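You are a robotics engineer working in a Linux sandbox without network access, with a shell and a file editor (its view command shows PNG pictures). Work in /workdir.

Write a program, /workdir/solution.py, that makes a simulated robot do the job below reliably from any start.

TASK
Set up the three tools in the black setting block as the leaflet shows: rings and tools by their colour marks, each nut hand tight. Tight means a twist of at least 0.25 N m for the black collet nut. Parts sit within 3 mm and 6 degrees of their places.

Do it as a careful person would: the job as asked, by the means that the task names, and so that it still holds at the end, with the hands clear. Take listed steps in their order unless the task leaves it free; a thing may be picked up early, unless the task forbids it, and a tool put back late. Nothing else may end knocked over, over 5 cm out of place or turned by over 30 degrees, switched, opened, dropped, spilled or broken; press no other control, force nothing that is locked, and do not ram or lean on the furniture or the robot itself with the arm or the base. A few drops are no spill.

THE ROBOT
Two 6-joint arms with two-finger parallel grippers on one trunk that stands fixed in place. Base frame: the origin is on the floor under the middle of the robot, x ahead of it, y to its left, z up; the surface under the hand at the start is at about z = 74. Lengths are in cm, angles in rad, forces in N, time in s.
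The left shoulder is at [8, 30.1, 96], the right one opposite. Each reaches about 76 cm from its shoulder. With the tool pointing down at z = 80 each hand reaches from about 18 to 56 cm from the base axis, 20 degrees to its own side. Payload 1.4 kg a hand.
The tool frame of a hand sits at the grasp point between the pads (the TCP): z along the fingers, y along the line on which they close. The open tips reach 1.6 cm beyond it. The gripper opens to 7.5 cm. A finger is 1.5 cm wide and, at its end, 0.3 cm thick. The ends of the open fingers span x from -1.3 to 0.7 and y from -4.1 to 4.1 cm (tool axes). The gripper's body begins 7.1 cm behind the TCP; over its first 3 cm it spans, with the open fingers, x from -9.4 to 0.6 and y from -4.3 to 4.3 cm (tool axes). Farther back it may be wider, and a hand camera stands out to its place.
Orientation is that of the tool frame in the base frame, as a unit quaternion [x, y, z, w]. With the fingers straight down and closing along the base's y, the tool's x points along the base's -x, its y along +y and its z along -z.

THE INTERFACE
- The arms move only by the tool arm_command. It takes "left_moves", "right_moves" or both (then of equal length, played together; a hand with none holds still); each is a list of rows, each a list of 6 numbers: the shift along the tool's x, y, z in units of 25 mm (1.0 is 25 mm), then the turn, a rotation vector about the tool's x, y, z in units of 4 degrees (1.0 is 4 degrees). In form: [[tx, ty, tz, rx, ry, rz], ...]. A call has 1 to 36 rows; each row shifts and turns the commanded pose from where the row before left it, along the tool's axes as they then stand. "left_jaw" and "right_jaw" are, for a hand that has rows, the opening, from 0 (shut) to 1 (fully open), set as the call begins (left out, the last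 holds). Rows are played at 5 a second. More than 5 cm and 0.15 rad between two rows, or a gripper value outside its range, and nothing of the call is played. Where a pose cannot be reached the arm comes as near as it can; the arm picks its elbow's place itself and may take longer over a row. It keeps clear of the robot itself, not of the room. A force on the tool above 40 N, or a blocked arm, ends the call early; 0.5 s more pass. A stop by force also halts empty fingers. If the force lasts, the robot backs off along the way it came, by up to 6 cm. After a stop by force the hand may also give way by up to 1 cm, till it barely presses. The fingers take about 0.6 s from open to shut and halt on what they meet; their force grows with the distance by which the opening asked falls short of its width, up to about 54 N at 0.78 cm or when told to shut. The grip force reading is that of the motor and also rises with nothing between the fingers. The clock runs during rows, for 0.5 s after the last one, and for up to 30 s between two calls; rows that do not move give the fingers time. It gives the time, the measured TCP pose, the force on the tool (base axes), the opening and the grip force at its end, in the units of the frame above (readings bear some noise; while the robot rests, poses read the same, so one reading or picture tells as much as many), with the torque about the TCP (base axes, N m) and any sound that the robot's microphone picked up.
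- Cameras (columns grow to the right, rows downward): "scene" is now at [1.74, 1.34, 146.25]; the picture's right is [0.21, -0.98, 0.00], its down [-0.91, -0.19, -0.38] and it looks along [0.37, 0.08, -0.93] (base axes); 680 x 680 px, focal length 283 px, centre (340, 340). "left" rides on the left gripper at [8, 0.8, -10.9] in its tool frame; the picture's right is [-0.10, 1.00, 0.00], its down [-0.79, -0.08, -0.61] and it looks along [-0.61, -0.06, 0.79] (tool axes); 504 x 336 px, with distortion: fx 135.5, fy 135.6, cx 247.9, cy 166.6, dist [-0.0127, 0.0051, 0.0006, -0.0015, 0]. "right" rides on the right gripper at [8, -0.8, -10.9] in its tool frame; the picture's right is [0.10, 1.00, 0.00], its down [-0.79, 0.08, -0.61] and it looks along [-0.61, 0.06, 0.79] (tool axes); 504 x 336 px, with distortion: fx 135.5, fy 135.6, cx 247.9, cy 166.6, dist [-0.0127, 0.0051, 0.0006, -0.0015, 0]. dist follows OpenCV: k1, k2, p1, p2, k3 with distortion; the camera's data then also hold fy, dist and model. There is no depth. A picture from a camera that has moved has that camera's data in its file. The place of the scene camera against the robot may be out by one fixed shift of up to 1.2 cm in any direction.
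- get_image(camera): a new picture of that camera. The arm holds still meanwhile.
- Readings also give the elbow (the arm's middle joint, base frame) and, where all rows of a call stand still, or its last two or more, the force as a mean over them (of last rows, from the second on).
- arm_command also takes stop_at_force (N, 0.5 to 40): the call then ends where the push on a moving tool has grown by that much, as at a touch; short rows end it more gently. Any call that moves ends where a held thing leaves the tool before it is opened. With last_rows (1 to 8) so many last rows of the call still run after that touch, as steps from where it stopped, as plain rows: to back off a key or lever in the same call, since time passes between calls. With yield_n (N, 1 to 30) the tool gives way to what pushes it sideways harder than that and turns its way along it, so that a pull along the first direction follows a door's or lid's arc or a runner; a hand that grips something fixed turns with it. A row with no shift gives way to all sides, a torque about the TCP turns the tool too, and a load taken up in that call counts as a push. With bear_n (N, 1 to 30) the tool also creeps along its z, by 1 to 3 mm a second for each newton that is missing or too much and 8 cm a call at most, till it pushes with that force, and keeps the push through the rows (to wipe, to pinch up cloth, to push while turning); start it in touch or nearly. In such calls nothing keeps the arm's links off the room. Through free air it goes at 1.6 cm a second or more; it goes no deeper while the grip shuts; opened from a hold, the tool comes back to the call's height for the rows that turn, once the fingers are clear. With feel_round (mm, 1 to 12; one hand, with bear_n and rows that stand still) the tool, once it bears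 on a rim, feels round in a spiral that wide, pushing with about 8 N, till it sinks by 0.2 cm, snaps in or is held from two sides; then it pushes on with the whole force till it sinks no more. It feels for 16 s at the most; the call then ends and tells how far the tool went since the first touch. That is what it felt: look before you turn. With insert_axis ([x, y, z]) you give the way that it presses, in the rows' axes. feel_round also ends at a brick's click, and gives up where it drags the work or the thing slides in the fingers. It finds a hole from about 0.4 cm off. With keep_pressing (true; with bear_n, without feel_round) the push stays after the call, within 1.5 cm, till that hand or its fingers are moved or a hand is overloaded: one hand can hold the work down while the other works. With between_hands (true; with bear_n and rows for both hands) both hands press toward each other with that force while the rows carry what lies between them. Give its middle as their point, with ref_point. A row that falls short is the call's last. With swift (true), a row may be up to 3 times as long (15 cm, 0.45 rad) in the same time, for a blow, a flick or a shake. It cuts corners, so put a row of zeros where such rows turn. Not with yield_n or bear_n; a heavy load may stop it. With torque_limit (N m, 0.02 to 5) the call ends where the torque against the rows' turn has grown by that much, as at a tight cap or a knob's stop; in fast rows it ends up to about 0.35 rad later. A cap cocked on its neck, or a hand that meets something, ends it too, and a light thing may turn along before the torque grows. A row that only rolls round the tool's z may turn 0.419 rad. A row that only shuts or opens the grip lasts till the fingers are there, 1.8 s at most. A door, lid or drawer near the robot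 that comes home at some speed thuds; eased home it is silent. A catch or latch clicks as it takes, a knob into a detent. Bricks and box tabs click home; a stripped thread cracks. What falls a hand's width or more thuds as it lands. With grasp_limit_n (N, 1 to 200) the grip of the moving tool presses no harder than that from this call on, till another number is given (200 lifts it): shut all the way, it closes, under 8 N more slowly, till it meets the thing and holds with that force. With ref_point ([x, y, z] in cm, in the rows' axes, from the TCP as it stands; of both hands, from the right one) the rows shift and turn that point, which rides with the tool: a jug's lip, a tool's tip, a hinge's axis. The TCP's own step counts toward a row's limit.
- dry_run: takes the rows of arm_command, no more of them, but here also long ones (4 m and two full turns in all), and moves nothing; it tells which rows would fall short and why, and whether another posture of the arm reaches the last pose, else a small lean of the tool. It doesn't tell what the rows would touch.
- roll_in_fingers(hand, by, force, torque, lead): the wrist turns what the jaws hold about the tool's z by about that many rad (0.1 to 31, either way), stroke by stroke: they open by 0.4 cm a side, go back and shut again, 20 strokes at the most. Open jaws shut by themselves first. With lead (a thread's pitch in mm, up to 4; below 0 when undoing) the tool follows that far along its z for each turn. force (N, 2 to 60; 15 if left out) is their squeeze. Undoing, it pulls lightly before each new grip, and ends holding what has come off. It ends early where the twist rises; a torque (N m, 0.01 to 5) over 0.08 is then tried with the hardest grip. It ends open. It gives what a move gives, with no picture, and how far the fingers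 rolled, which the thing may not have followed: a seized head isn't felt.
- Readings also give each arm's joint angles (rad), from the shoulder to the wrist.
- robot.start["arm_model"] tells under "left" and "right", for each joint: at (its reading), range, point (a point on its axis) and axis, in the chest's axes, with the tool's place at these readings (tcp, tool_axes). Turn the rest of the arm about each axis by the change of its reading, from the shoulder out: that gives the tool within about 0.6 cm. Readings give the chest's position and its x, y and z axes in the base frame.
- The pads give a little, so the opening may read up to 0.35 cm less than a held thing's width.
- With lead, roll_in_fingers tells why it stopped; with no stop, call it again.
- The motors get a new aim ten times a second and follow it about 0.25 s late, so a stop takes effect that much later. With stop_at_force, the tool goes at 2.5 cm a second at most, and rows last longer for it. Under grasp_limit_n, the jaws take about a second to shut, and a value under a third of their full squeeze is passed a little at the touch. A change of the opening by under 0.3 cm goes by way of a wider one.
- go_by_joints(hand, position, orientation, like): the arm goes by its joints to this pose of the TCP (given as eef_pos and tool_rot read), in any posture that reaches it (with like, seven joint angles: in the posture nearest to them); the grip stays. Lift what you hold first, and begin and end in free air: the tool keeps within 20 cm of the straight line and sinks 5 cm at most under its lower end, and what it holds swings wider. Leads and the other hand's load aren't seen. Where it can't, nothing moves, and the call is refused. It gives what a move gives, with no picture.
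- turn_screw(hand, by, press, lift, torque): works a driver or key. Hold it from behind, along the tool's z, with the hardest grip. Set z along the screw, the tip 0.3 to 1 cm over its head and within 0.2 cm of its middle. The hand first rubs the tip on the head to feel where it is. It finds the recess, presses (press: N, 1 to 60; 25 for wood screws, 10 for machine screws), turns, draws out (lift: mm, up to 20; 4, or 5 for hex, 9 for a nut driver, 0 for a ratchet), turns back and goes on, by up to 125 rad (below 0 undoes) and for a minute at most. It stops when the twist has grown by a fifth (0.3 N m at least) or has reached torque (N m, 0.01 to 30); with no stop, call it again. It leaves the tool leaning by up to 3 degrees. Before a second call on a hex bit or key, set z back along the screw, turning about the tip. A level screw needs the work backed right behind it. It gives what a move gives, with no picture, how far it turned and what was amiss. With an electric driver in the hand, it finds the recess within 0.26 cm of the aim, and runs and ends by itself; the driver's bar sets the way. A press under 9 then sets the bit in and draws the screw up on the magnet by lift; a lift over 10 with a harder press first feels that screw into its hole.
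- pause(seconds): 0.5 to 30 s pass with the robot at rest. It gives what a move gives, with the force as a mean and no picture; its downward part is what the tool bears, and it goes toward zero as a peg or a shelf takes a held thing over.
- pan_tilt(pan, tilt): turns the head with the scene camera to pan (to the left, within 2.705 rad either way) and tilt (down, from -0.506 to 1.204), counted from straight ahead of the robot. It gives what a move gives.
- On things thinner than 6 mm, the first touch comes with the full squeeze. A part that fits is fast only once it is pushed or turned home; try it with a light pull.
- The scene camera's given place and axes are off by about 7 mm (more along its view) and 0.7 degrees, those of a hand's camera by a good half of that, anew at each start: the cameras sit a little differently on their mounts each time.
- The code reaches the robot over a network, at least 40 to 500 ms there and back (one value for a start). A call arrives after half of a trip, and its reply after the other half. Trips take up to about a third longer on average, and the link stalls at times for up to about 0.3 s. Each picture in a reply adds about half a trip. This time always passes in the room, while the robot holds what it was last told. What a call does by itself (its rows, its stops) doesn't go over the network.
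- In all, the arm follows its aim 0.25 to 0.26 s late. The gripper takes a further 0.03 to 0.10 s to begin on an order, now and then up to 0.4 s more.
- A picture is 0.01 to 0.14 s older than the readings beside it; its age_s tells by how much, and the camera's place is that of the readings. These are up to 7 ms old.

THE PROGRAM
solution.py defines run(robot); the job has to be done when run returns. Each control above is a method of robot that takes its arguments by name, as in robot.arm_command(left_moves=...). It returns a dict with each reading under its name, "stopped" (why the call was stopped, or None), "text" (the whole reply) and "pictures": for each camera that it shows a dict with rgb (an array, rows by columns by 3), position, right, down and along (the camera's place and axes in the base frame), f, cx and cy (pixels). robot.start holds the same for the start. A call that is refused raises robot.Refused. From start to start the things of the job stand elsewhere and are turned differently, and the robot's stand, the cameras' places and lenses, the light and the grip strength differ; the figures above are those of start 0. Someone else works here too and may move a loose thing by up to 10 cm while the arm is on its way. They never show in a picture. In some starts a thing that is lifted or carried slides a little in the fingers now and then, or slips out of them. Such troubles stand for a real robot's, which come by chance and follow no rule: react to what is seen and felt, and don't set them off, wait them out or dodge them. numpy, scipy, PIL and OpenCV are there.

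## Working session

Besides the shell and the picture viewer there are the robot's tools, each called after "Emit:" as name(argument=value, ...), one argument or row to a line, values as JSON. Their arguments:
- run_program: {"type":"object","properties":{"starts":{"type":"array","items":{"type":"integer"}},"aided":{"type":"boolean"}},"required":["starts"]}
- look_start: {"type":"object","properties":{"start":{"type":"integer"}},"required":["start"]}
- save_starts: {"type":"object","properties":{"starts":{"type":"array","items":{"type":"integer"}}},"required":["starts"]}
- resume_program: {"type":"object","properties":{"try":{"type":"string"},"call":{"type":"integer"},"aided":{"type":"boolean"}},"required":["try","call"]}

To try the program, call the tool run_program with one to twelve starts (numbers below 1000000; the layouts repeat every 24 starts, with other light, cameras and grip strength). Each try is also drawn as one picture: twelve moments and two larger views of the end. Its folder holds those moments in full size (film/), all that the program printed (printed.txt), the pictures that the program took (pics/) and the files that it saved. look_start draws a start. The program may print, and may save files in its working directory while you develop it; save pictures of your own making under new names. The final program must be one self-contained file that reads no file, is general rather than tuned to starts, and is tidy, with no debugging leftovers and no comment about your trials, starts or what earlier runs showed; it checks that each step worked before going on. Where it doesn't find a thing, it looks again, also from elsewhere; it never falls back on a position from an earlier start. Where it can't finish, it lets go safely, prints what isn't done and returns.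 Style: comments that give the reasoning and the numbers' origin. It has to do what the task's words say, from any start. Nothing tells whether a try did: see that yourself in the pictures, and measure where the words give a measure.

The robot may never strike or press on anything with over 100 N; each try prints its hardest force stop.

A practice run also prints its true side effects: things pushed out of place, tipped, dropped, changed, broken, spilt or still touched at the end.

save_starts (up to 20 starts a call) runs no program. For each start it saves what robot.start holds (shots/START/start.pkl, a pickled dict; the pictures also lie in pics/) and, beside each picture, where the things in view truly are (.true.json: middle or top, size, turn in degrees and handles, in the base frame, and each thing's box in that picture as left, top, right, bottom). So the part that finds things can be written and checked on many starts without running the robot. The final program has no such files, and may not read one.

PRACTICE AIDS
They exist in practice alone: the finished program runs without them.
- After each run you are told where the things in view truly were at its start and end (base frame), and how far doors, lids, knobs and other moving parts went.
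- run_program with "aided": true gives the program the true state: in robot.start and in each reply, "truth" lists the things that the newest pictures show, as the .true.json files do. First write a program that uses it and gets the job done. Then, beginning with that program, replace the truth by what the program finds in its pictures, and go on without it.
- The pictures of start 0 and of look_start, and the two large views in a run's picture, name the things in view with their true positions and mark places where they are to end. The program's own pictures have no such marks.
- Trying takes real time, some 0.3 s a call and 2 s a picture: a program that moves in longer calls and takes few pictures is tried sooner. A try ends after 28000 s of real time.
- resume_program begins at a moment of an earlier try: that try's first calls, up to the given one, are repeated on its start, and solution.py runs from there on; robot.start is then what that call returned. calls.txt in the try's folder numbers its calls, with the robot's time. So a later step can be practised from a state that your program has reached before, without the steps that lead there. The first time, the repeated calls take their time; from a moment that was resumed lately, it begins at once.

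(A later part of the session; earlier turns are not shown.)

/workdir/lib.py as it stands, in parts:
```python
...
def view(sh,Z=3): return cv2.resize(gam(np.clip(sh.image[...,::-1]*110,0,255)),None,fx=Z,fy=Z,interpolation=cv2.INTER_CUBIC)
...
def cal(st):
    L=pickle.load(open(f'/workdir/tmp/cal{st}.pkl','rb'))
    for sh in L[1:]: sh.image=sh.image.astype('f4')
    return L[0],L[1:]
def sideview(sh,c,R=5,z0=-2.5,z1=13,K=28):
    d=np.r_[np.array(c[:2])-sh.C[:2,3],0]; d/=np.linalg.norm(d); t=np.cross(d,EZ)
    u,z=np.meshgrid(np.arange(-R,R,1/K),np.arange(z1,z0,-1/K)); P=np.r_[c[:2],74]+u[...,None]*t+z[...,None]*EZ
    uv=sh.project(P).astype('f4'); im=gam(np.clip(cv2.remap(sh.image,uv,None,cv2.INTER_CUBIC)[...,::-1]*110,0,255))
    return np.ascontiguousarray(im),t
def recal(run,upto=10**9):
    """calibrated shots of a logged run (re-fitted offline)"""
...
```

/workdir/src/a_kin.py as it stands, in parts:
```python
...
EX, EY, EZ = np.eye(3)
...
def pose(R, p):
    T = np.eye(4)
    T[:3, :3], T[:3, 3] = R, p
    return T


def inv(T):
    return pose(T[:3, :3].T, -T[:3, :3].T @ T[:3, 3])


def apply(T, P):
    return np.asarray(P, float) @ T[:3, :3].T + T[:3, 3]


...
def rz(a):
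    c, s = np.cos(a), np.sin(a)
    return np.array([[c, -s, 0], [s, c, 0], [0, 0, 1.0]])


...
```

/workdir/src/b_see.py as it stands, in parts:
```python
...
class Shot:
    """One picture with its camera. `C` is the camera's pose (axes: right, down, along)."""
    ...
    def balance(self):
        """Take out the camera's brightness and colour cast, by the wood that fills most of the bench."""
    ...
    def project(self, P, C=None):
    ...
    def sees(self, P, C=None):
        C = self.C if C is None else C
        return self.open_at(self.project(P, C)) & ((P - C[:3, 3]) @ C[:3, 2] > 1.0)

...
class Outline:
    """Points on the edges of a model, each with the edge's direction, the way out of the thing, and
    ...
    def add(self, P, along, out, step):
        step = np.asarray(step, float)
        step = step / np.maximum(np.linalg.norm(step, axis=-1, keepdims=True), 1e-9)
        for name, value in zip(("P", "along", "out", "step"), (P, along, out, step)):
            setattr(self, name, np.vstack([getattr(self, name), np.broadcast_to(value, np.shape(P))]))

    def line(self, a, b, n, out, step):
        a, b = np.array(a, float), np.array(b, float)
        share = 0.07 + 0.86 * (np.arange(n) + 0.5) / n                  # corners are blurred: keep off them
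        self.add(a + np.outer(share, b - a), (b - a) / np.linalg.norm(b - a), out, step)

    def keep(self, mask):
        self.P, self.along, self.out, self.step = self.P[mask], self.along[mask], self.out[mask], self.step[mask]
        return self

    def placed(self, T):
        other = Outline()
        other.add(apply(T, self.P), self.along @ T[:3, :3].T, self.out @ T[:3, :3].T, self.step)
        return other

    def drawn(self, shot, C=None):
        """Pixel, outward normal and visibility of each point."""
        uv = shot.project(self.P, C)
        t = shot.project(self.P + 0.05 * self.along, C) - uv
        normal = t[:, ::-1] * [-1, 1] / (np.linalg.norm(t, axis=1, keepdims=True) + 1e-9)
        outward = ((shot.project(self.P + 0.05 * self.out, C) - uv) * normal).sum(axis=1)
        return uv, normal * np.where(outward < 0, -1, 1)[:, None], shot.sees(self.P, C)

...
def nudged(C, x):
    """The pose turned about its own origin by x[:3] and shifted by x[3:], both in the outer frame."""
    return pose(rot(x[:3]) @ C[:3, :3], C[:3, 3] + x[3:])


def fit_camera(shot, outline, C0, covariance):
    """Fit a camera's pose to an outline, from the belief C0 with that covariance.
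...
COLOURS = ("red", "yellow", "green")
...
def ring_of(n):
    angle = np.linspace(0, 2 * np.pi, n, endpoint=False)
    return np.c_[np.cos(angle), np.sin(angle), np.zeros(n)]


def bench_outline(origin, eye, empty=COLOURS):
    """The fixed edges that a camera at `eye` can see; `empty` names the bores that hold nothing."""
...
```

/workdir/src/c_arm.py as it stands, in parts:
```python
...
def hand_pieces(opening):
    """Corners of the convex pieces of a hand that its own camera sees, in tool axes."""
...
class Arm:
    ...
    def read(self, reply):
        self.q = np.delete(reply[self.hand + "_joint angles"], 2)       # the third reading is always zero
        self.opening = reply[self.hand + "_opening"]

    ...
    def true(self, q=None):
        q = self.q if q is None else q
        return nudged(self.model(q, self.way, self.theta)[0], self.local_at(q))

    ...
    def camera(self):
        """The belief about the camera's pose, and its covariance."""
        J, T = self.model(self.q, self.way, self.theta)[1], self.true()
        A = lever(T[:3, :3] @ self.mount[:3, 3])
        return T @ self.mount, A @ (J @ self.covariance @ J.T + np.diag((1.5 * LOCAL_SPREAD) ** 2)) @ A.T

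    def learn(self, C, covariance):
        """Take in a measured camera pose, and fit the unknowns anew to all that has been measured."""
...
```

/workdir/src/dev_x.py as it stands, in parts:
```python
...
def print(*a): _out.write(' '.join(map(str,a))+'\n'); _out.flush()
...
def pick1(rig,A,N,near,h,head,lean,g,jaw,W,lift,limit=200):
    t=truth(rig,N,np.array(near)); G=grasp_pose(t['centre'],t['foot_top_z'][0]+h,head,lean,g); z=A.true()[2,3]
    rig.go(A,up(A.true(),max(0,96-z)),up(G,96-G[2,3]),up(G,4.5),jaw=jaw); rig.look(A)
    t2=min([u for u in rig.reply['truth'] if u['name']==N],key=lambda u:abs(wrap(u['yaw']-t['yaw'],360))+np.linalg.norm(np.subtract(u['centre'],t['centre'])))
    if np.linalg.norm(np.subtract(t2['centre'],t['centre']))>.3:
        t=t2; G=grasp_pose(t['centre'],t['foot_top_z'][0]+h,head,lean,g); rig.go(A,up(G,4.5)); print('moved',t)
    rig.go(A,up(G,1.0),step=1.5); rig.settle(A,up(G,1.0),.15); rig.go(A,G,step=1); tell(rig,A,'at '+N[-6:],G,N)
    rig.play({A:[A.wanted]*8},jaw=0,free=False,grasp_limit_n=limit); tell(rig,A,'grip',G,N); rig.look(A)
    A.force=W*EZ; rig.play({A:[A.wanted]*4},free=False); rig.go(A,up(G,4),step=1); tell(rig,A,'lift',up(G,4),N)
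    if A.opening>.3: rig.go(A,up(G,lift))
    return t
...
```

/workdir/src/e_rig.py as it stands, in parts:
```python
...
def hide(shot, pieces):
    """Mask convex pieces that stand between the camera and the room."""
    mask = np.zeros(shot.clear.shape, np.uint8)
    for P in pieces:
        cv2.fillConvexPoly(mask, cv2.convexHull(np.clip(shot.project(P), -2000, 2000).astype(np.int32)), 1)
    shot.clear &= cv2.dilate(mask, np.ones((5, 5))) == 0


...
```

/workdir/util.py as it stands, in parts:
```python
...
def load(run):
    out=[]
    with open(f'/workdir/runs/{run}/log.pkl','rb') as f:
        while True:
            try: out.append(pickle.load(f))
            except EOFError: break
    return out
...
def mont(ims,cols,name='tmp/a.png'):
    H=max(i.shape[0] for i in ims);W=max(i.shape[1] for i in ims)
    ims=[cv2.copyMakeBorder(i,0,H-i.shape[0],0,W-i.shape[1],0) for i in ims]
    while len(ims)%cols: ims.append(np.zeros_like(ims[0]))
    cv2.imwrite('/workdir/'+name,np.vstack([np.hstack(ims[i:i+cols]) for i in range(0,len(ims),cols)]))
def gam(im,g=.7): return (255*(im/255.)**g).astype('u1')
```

View /workdir/tmp/a.png

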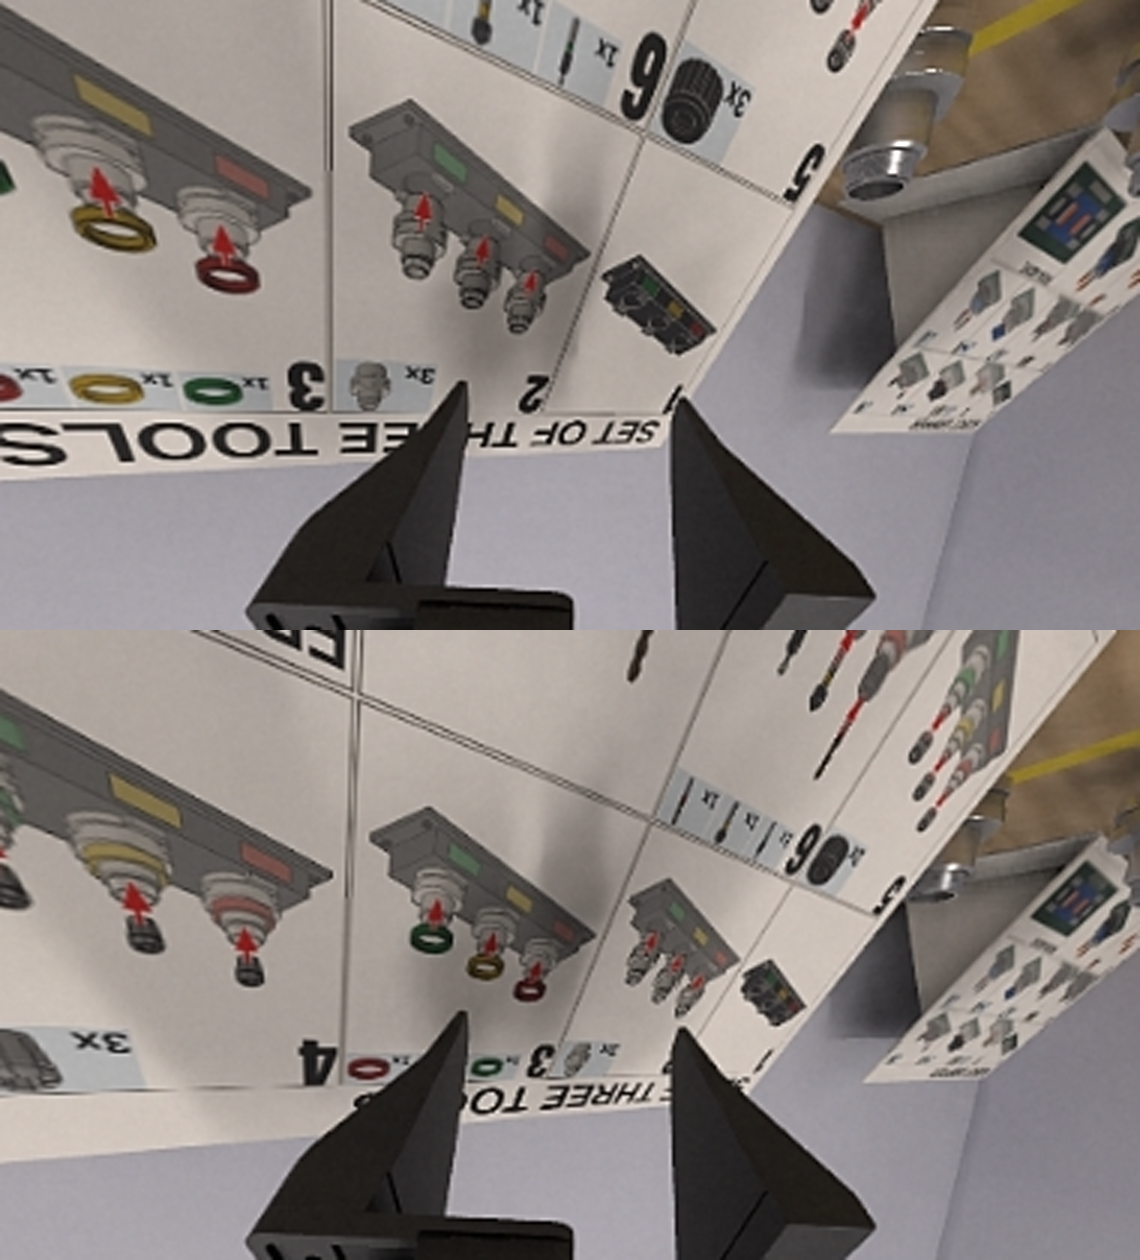

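```bash
cd /workdir
python3 -c "
exec(open('lib.py').read())
o,S=cal(24)
for s in S: print(s.C[:3,3],s.C[:3,2],s.image.shape)
mont([view(S[0],2)[380:900,100:1300]]+[view(S[k],2.4)[::-1,::-1][200:] for k in (7,)],1)
"
```

```text
[  2.614  -0.818 147.647] [ 0.538  0.011 -0.843] (680, 680, 3)
[ 26.49   16.481 110.054] [ 0.558 -0.398 -0.728] (336, 504, 3)
[ 25.605 -47.751 109.601] [ 0.667 -0.315 -0.675] (336, 504, 3)
[ 22.715  30.927 110.077] [ 0.671 -0.072 -0.738] (336, 504, 3)
[ 22.645 -30.719 109.167] [ 0.728  0.067 -0.682] (336, 504, 3)
[ 25.64   47.333 109.897] [ 0.62   0.275 -0.735] (336, 504, 3)
[ 25.576 -15.194 109.166] [ 0.602  0.423 -0.678] (336, 504, 3)
[ 39.463  48.124 105.981] [ 0.882  0.088 -0.464] (336, 504, 3)
[ 39.776 -11.189 105.765] [ 0.867  0.315 -0.387] (336, 504, 3)
[ 43.775  30.953 106.649] [ 0.864 -0.086 -0.495] (336, 504, 3)
[ 43.935 -30.367 106.307] [ 0.901  0.058 -0.43 ] (336, 504, 3)
[ 40.299  12.548 105.32 ] [ 0.829 -0.299 -0.472] (336, 504, 3)
[ 40.008 -48.681 104.866] [ 0.909 -0.102 -0.405] (336, 504, 3)
```

View /workdir/tmp/a.png

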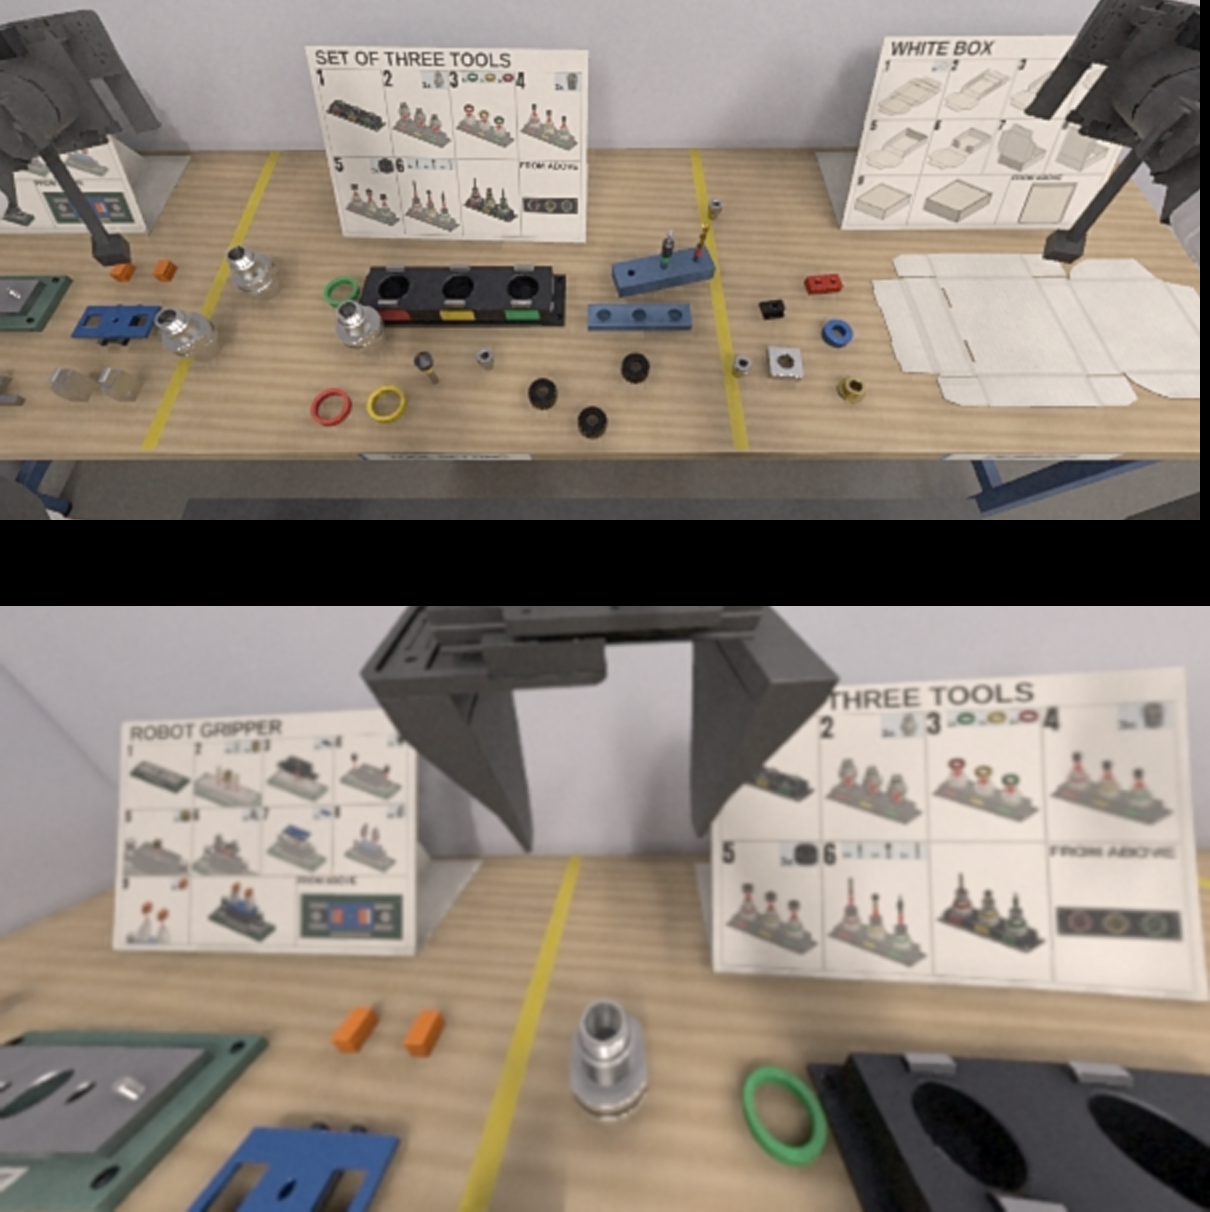

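```bash
cd /workdir
cat > t8.py <<'E'
exec(open('lib.py').read())
import copy
def recal2(runs):
    """calibrated shots of runs that continue each other: [(run, upto)]"""
    pass
out=[]
for r in ('015_start32','015_start56'):
    o,S=recal(r); out+= [s for s in S]
    print(r,len(S))
pickle.dump((o,out),open('tmp/r015.pkl','wb'))
E
python3 t8.py; ls runs/016_start32/pics | grep png | tr '\n' ' '; cat t4.py
```

```text
015_start32 22
015_start56 22
187_right.png 189_right.png 195_right.png 200_right.png 239_right.png 243_right.png 245_right.png 250_right.png 294_right.png from lib import *
name=sys.argv[1]; R=float(sys.argv[2]); z1=float(sys.argv[3]); K=int(sys.argv[4]); N=int(sys.argv[5]); cols=int(sys.argv[6])
C=[]
for st in range(24,36):
    o,S=cal(st)
    for t in truth_of(st):
        if t['name']!=name: continue
        c=np.array(t['centre'])
        for sh in S[1:]:
            P=c+np.array([(a,b,z) for a in(-3,3) for b in(-3,3) for z in(74-c[2],c[2]-74)])
            if sh.sees(P).all():
                d=c-sh.C[:3,3]; el=np.degrees(np.arctan2(-d[2],np.hypot(*d[:2]))); px=np.linalg.norm(sh.project(c+EZ)-sh.project(c))
                im,_=sideview(sh,c,R,-R/2,z1,K); cv2.putText(im,'%d el%d y%d'%(st,el,t['yaw']-np.degrees(np.arctan2(d[1],d[0]))),(2,12),0,.45,(0,255,255))
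                for z in range(0,int(z1)): cv2.line(im,(0,int((z1-z)*K)),(8 if z%5 else 16,int((z1-z)*K)),(255,0,255))
                C.append((px,im))
C.sort(key=lambda x:-x[0]); print([round(c[0],1) for c in C[:N]]); mont([c[1] for c in C[:N]],cols)
```

```bash
cd /workdir && cat > t8.py <<'E'
exec(open('lib.py').read())
def resumed(run):
    d=pickle.load(open('runs/015_start32/ck_n13.pkl','rb')); a=Arm.__new__(Arm); vars(a).update(d['arms']['right']); origin=d['origin']; out=[]
    L=load(run); files=sorted(glob.glob(f'runs/{run}/pics/*_right.png')); last=None
    for n,name,k,r in L:
        if 'right_eef_pos' in r: q0=a.q; a.read(r); a.way=np.clip(a.way+(a.q-q0)/.002,-1,1)
        if name=='get_image':
            p=dict(r['pictures']['right']); p['rgb']=cv2.imread(files.pop(0))[...,::-1]; sh=Shot(p)
            sh.C,prior=a.camera(); hide(sh,[apply(a.true(),P) for P in hand_pieces(a.opening)]); sh.balance()
            x,cov,share=fit_camera(sh,bench_outline(origin,sh.C[:3,3],('red','yellow')),sh.C,prior)
            wide=np.linalg.inv(np.linalg.inv(cov)-.96*np.linalg.inv(prior)); a.learn(nudged(sh.C,wide@np.linalg.solve(cov,x)),wide); sh.C=a.camera()[0]
            sh.truth=r['truth']; sh.n=n; sh.T=a.true(); sh.softened={}; out.append(sh)
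    return out
o,S=pickle.load(open('tmp/r015.pkl','rb')); S=S[:44]+resumed('016_start32')+resumed('017_start32')[:-2]+pickle.load(open('tmp/r011.pkl','rb'))[1]
pickle.dump(S,open('tmp/close.pkl','wb')); print(len(S))
E
python3 t8.py; cat > t9.py <<'E'
exec(open('lib.py').read())
S=pickle.load(open('tmp/close.pkl','rb')); ims=[]
for name,R,H,K,N in eval(sys.argv[1]):
    C=[]
    for k,sh in enumerate(S):
        for t in sh.truth:
            if t['name']!=name or t['tilt']>2: continue
            c=np.array(t['centre']); f=t['foot_top_z'][0]-74
            if not sh.sees(c[None])[0]: continue
            d=c-sh.C[:3,3]; el=np.degrees(np.arctan2(-d[2],np.hypot(*d[:2]))); px=np.linalg.norm(sh.project(c+EZ)-sh.project(c))
            im,_=sideview(sh,c,R,f-1.5,f+H,K); cv2.putText(im,'%d el%d f%.1f'%(k,el,f),(2,12),0,.45,(0,255,255))
            for z in range(0,int(H)+1): cv2.line(im,(0,int((H-z)*K)),(8 if z%5 else 16,int((H-z)*K)),(255,0,255))
            for r in range(-int(R),int(R)+1): cv2.line(im,(int((R+r)*K),im.shape[0]-8),(int((R+r)*K),im.shape[0]),(255,0,255))
            C.append((px,round(f),im))
    C.sort(key=lambda x:-x[0]); seen={}
    for px,f,im in C:
        seen[f]=seen.get(f,0)+1
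        if seen[f]<=1 and sum(min(v,1) for v in seen.values())<=N: ims.append(im)
mont(ims,int(sys.argv[2]))
E
python3 t9.py "[('spring collet',2.6,4.5,45,4),('black collet nut',3,4,39,4),('yellow marker ring',3.5,3.5,33,4)]" 4
```

```text
89
```

View /workdir/tmp/a.png

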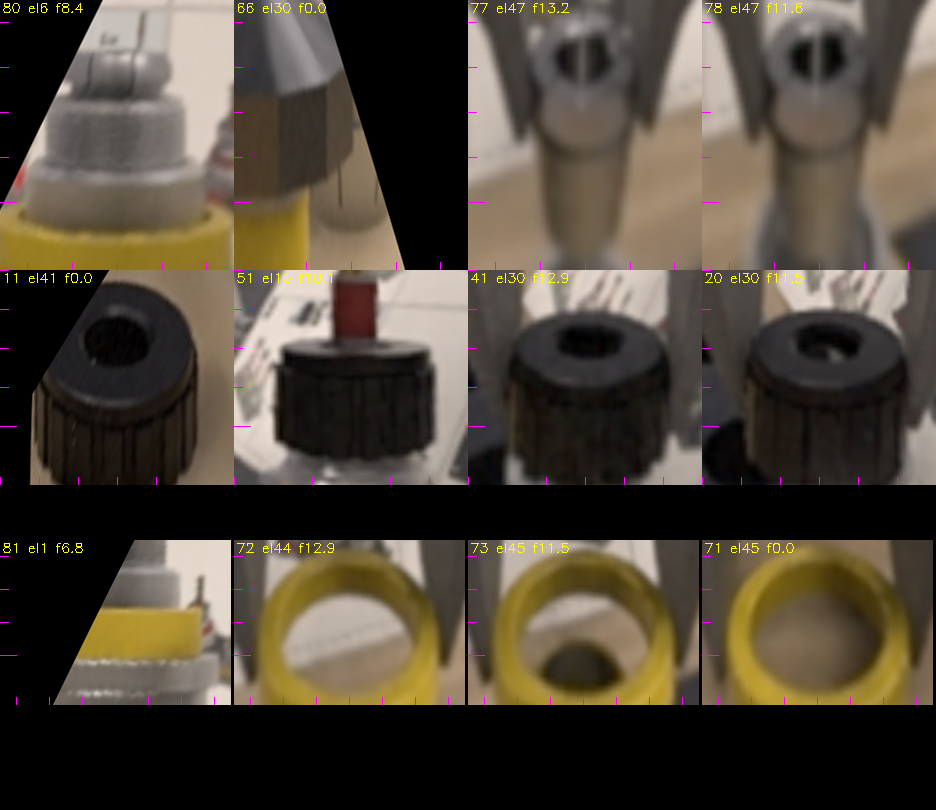

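```bash
cd /workdir && python3 t4.py countersink 2 10 32 5 5 && cp tmp/a.png tmp/b1.png && python3 t4.py "edge finder" 2 13 28 5 5 && cp tmp/a.png tmp/b2.png && python3 t9.py "[('twist drill',2,13,28,4),('bare collet chuck',4,11.5,28,3)]" 7 && python3 -c "
exec(open('lib.py').read())
a=[cv2.imread('tmp/%s.png'%n) for n in ('b1','b2','a')]
H=max(a[0].shape[0],a[1].shape[0]); top=np.hstack([cv2.copyMakeBorder(i,0,H-i.shape[0],0,0,0) for i in a[:2]])
mont([top,a[2]],1)"
```

```text
[np.float64(4.8), np.float64(4.3), np.float64(4.2), np.float64(4.1), np.float64(4.1)]
[np.float64(4.6), np.float64(4.4), np.float64(4.3), np.float64(4.2), np.float64(4.2)]
```

View /workdir/tmp/a.png

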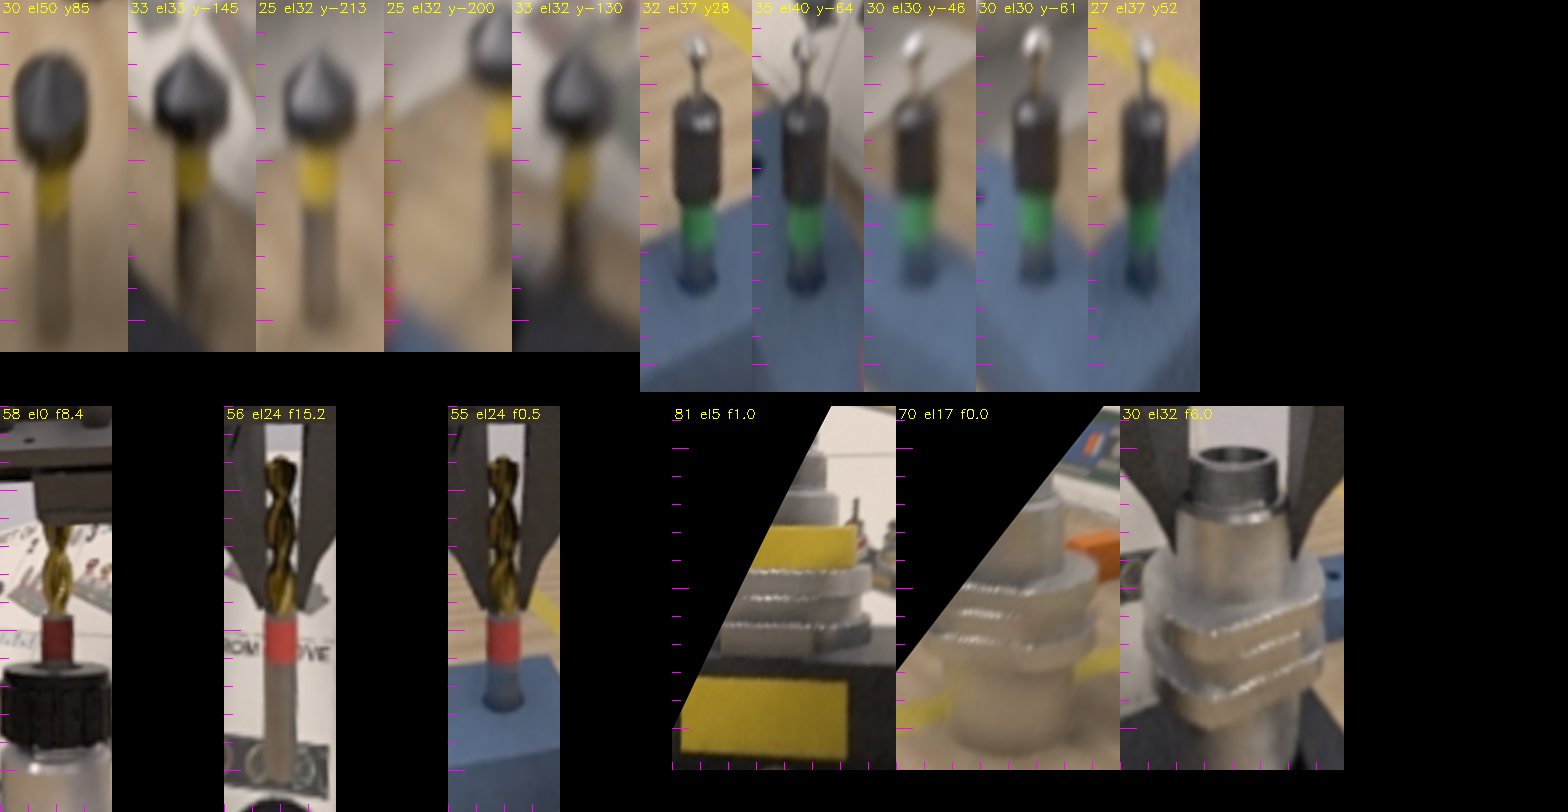

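```bash
cd /workdir && cat > src/d_parts.py <<'E'


# ---------------------------------------------------------------------------------------------
# The parts

MATERIALS = ("mirror", "grey", "dark", "gold") + COLOURS
NOTHING = -1


class Shape:
    """A turned part. Its profile runs from the foot up the outside and down the bore, as (radius,
    height, material up to the next corner); it was measured in close pictures. `tip` is how far above
    the foot the fingertips end, `seat` and `entry` the foot's height over the bench in its place and
    where it just clears the parts below. `lying` is the foot's height and the axis' tilt when it has toppled."""

    FINE = 0.025

    def __init__(self, name, step, profile, width, tip, seat, entry, lying, weight, squeeze, colour=None, flats=np.inf):
        self.name, self.step, self.colour, self.flats = name, step, colour, flats
        self.width, self.tip, self.seat, self.entry, self.lying = width, tip, seat, entry, lying
        self.weight, self.squeeze = weight, squeeze
        self.corners = np.array([corner[:2] for corner in profile])
        self.material = np.array([MATERIALS.index(corner[2]) for corner in profile] + [NOTHING])
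        self.radius, self.height = self.corners.max(axis=0)
        self.sides = list(zip(self.corners, np.roll(self.corners, -1, axis=0)))
        # The section as a picture: each cell inside holds the number of the nearest side.
        grid = np.stack(np.meshgrid(np.arange(0, self.radius + 0.1, self.FINE),
                                    np.arange(0, self.height + 0.1, self.FINE)), axis=-1)
        inside = cv2.fillPoly(np.zeros(grid.shape[:2], np.uint8), [np.round(self.corners / self.FINE).astype(np.int32)], 1)
        away = [np.linalg.norm(a + np.clip((grid - a) @ (b - a) / np.sum((b - a) ** 2), 0.02, 0.98)[..., None] * (b - a)
                               - grid, axis=-1) + 9 * (a[0] == b[0] == 0) for a, b in self.sides]
        self.section = np.where(inside, np.argmin(away, axis=0), NOTHING)
        self.skin = np.vstack([self.circle(*(a + (b - a) * share), 0.35) for a, b in self.sides
                               for share in np.linspace(0, 1, int(np.linalg.norm(b - a) / 0.5) + 1, endpoint=False)])

    def circle(self, r, z, spacing):
        P = r * ring_of(int(2 * np.pi * r / spacing) + 1) + z * EZ
        P[:, 1] = np.clip(P[:, 1], -self.flats, self.flats)
        return P

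    def side_at(self, P):
        """The side nearest to each point that lies inside the part."""
        rows, columns = self.section.shape
        r = np.minimum(np.hypot(P[..., 0], P[..., 1]) / self.FINE + 0.5, columns - 1).astype(int)
        z = np.clip(P[..., 2] / self.FINE + 0.5, -1, rows - 1)
        return np.where((np.abs(P[..., 1]) > self.flats) | (z < 0), NOTHING, self.section[z.astype(int), r])

    def first_hit(self, eye, P):
        """Follow the rays from the eye through the points: the side that each meets, and how far past its point."""
        ray = (P - eye) / np.linalg.norm(P - eye, axis=1, keepdims=True)
        reach = np.hypot(self.radius, self.height / 2)
        depth = ((self.height / 2 * EZ - P) * ray).sum(axis=1)[:, None] + np.arange(-reach, reach, 0.06)
        sides = self.side_at((P[:, None] + depth[..., None] * ray[:, None]).astype(np.float32))
        rows, first = np.arange(len(P)), np.argmax(sides != NOTHING, axis=1)
        return sides[rows, first], np.where(sides[rows, first] == NOTHING, np.inf, depth[rows, first])

    def outline(self, eye):
        """The rims and limbs that show from `eye` (in the part's frame), with the materials on their two sides."""
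        points, along = [], []
        for (r0, z0), (r1, z1) in self.sides:
            if r0 > 0.45:
                P = self.circle(r0, z0, 0.3)
                points.append(P)
                along.append(np.roll(P, -1, axis=0) - np.roll(P, 1, axis=0))
            cosine = (r0 + (r1 - r0) * (eye[2] - z0) / (z1 - z0)) / np.hypot(*eye[:2]) if z1 - z0 > 0.45 else 2.0
            for turn in (1, -1) * bool(abs(cosine) < 1):
                u = rz(np.arctan2(eye[1], eye[0]) + turn * np.arccos(cosine))[:, 0]
                if max(r0, r1) * abs(u[1]) < self.flats:
                    share = np.arange(0.15, z1 - z0 - 0.1, 0.25) / (z1 - z0)
                    points.append(np.outer(r0 + (r1 - r0) * share, u) + np.outer(z0 + (z1 - z0) * share, EZ))
                    along.append(np.tile((r1 - r0) * u + (z1 - z0) * EZ, (len(share), 1)))
        P, along = np.vstack(points), np.vstack(along)
        along /= np.linalg.norm(along, axis=1, keepdims=True)
        out = np.cross(along, P - eye)
        out /= np.linalg.norm(out, axis=1, keepdims=True)
        (a, depth_a), (b, depth_b) = self.first_hit(eye, P - 0.1 * out), self.first_hit(eye, P + 0.1 * out)
        swap = (depth_b < depth_a) & ((a == NOTHING) | (self.material[b] != 0)) | (self.material[a] == 0) & (b != NOTHING)
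        a, b, out[swap] = np.where(swap, b, a), np.where(swap, a, b), -out[swap]
        outline = Outline()
        outline.add(P, along, out, (0, 0, 0))
        outline.inner, outline.outer, outline.sides = self.material[a], self.material[b], np.c_[a, b]
        ok = (self.material[a] != self.material[b]) & (np.minimum(depth_a, depth_b) > -0.7)
        outline.inner, outline.outer, outline.sides = outline.inner[ok], outline.outer[ok], outline.sides[ok]
        return outline.keep(ok)


def tool(name, colour, head, width, lying):
    shank = [(0, 0, "mirror"), (0.55, 0, "mirror"), (0.58, 3.9, colour)]
    return Shape(name, "tool", shank + head, width, 5.5, 8.4, 12.3, lying, 0.6, 40, colour)


SHAPES = [
    Shape("collet chuck", "chuck",
          [(0, 0, "mirror"), (2.3, 0, "mirror"), (2.35, 3.0, "mirror"), (3.15, 3.0, "mirror"), (3.15, 5.8, "grey"),
           (2.0, 5.8, "mirror"), (2.0, 8.1, "grey"), (1.57, 8.1, "grey"), (1.57, 9.8, "grey"), (1.25, 9.8, "dark"),
           (0.9, 7.4, "dark"), (0, 7.4, "dark")], 4.0, 6.05, 1.0, 5.6, (2.65, 90), 6.6, 54, flats=2.65),
    Shape("spring collet", "collet",
          [(0.55, 0, "mirror"), (0.85, 0, "mirror"), (1.2, 2.5, "grey"), (1.25, 3.0, "grey"), (1.1, 3.4, "grey"),
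           (0.62, 3.4, "dark")], 2.5, 2.2, 8.4, 10.8, (0.85, 82), 0.5, 40),
    Shape("collet nut", "nut",
          [(1.6, 0, "dark"), (2.1, 0, "dark"), (2.1, 1.8, "dark"), (1.95, 1.85, "dark"), (1.95, 2.3, "dark"),
           (0.9, 2.3, "dark"), (0.9, 1.8, "dark"), (1.6, 1.8, "dark")], 4.2, 0.45, 10.75, 11.8, (2.1, 90), 1.0, 40),
    tool("twist drill", "red", [(0.58, 5.5, "gold"), (0.58, 11.1, "gold"), (0, 11.4, "gold")], 1.2, (0.58, 90)),
    tool("countersink", "yellow", [(0.58, 5.6, "dark"), (1.25, 5.9, "dark"), (1.25, 7.2, "dark"), (0, 8.5, "dark")],
         2.5, (0.55, 83)),
    tool("edge finder", "green", [(0.58, 5.5, "dark"), (0.85, 5.55, "dark"), (0.85, 8.6, "dark"), (0.2, 8.8, "mirror"),
                                  (0.2, 10.4, "mirror"), (0.4, 10.8, "mirror"), (0, 11.2, "mirror")], 1.7, (0.55, 87)),
] + [Shape(c + " ring", "ring", [(2.1, 0, c), (2.65, 0, c), (2.65, 1.4, c), (2.1, 1.4, c)],
           5.3, 0.2, 6.8, 10.8, (2.65, 90), 0.1, 25, c) for c in COLOURS]
E
cat >> lib.py <<'E'
NAMES={'bare collet chuck':'collet chuck','black collet nut':'collet nut',**{c+' marker ring':c+' ring' for c in COLOURS}}
def shape_of(t):
    n=NAMES.get(t['name'],t['name']); return next((s for s in SHAPES if s.name==n),None)
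def pose_of(t): return pose(rz(np.radians(t['yaw'])),[t['centre'][0],t['centre'][1],t['foot_top_z'][0]])
def crop(sh,c,R,size=300):
    uv=sh.project(c); k=max(np.linalg.norm(sh.project(c+R*sh.C[:3,i])-uv) for i in (0,1)); Z=size/2/k
    M=np.array([[-Z,0,size/2+Z*uv[0]],[0,-Z,size/2+Z*uv[1]]]) if sh.dist is not None else np.array([[Z,0,size/2-Z*uv[0]],[0,Z,size/2-Z*uv[1]]])
    return gam(np.clip(cv2.warpAffine(sh.image[...,::-1].copy(),M,(size,size),flags=cv2.INTER_CUBIC)*110,0,255)),M
def overlay(sh,o,c,R,size=300,txt=''):
    im,M=crop(sh,c,R,size); uv,n,ok=o.drawn(sh); uv=uv@M[:,:2].T+M[:,2]; n=n@M[:,:2].T/abs(M[0,0])
    for u,nn,m in zip(uv[ok],n[ok],o.inner[ok]): cv2.circle(im,tuple((u*16).astype(int)),20,[(255,255,0),(255,0,255),(0,255,0),(0,128,255),(255,255,255),(255,0,0),(0,0,255)][m],-1,cv2.LINE_AA,4)
    cv2.putText(im,txt,(2,12),0,.45,(0,255,255)); return im
E
cat > t10.py <<'E'
exec(open('lib.py').read())
import time
S=pickle.load(open('tmp/close.pkl','rb')); ims=[]
for k,name in eval(sys.argv[1]):
    sh=S[k]; t=min([t for t in sh.truth if name in t['name'] and shape_of(t)],key=lambda t:np.linalg.norm(t['centre']-sh.T[:3,3])); s=shape_of(t); T=pose_of(t)
    t0=time.time(); o0=s.outline(apply(inv(T),sh.C[:3,3])); dt=time.time()-t0; o=o0.placed(T); o.inner=o0.inner
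    ims.append(overlay(sh,o,np.array(t['centre']),max(s.radius,s.height/2)+1.3,380,'%d %.0fms n%d'%(k,dt*1e3,len(o.P))))
mont(ims,4)
E
python3 t10.py "[(6,'chuck'),(7,'chuck'),(30,'chuck'),(10,'chuck'),(11,'collet'),(77,'spring'),(41,'nut'),(72,'ring'),(55,'drill'),(56,'drill'),(44,'edge'),(53,'counter')]"
```

```text
(no output)
```

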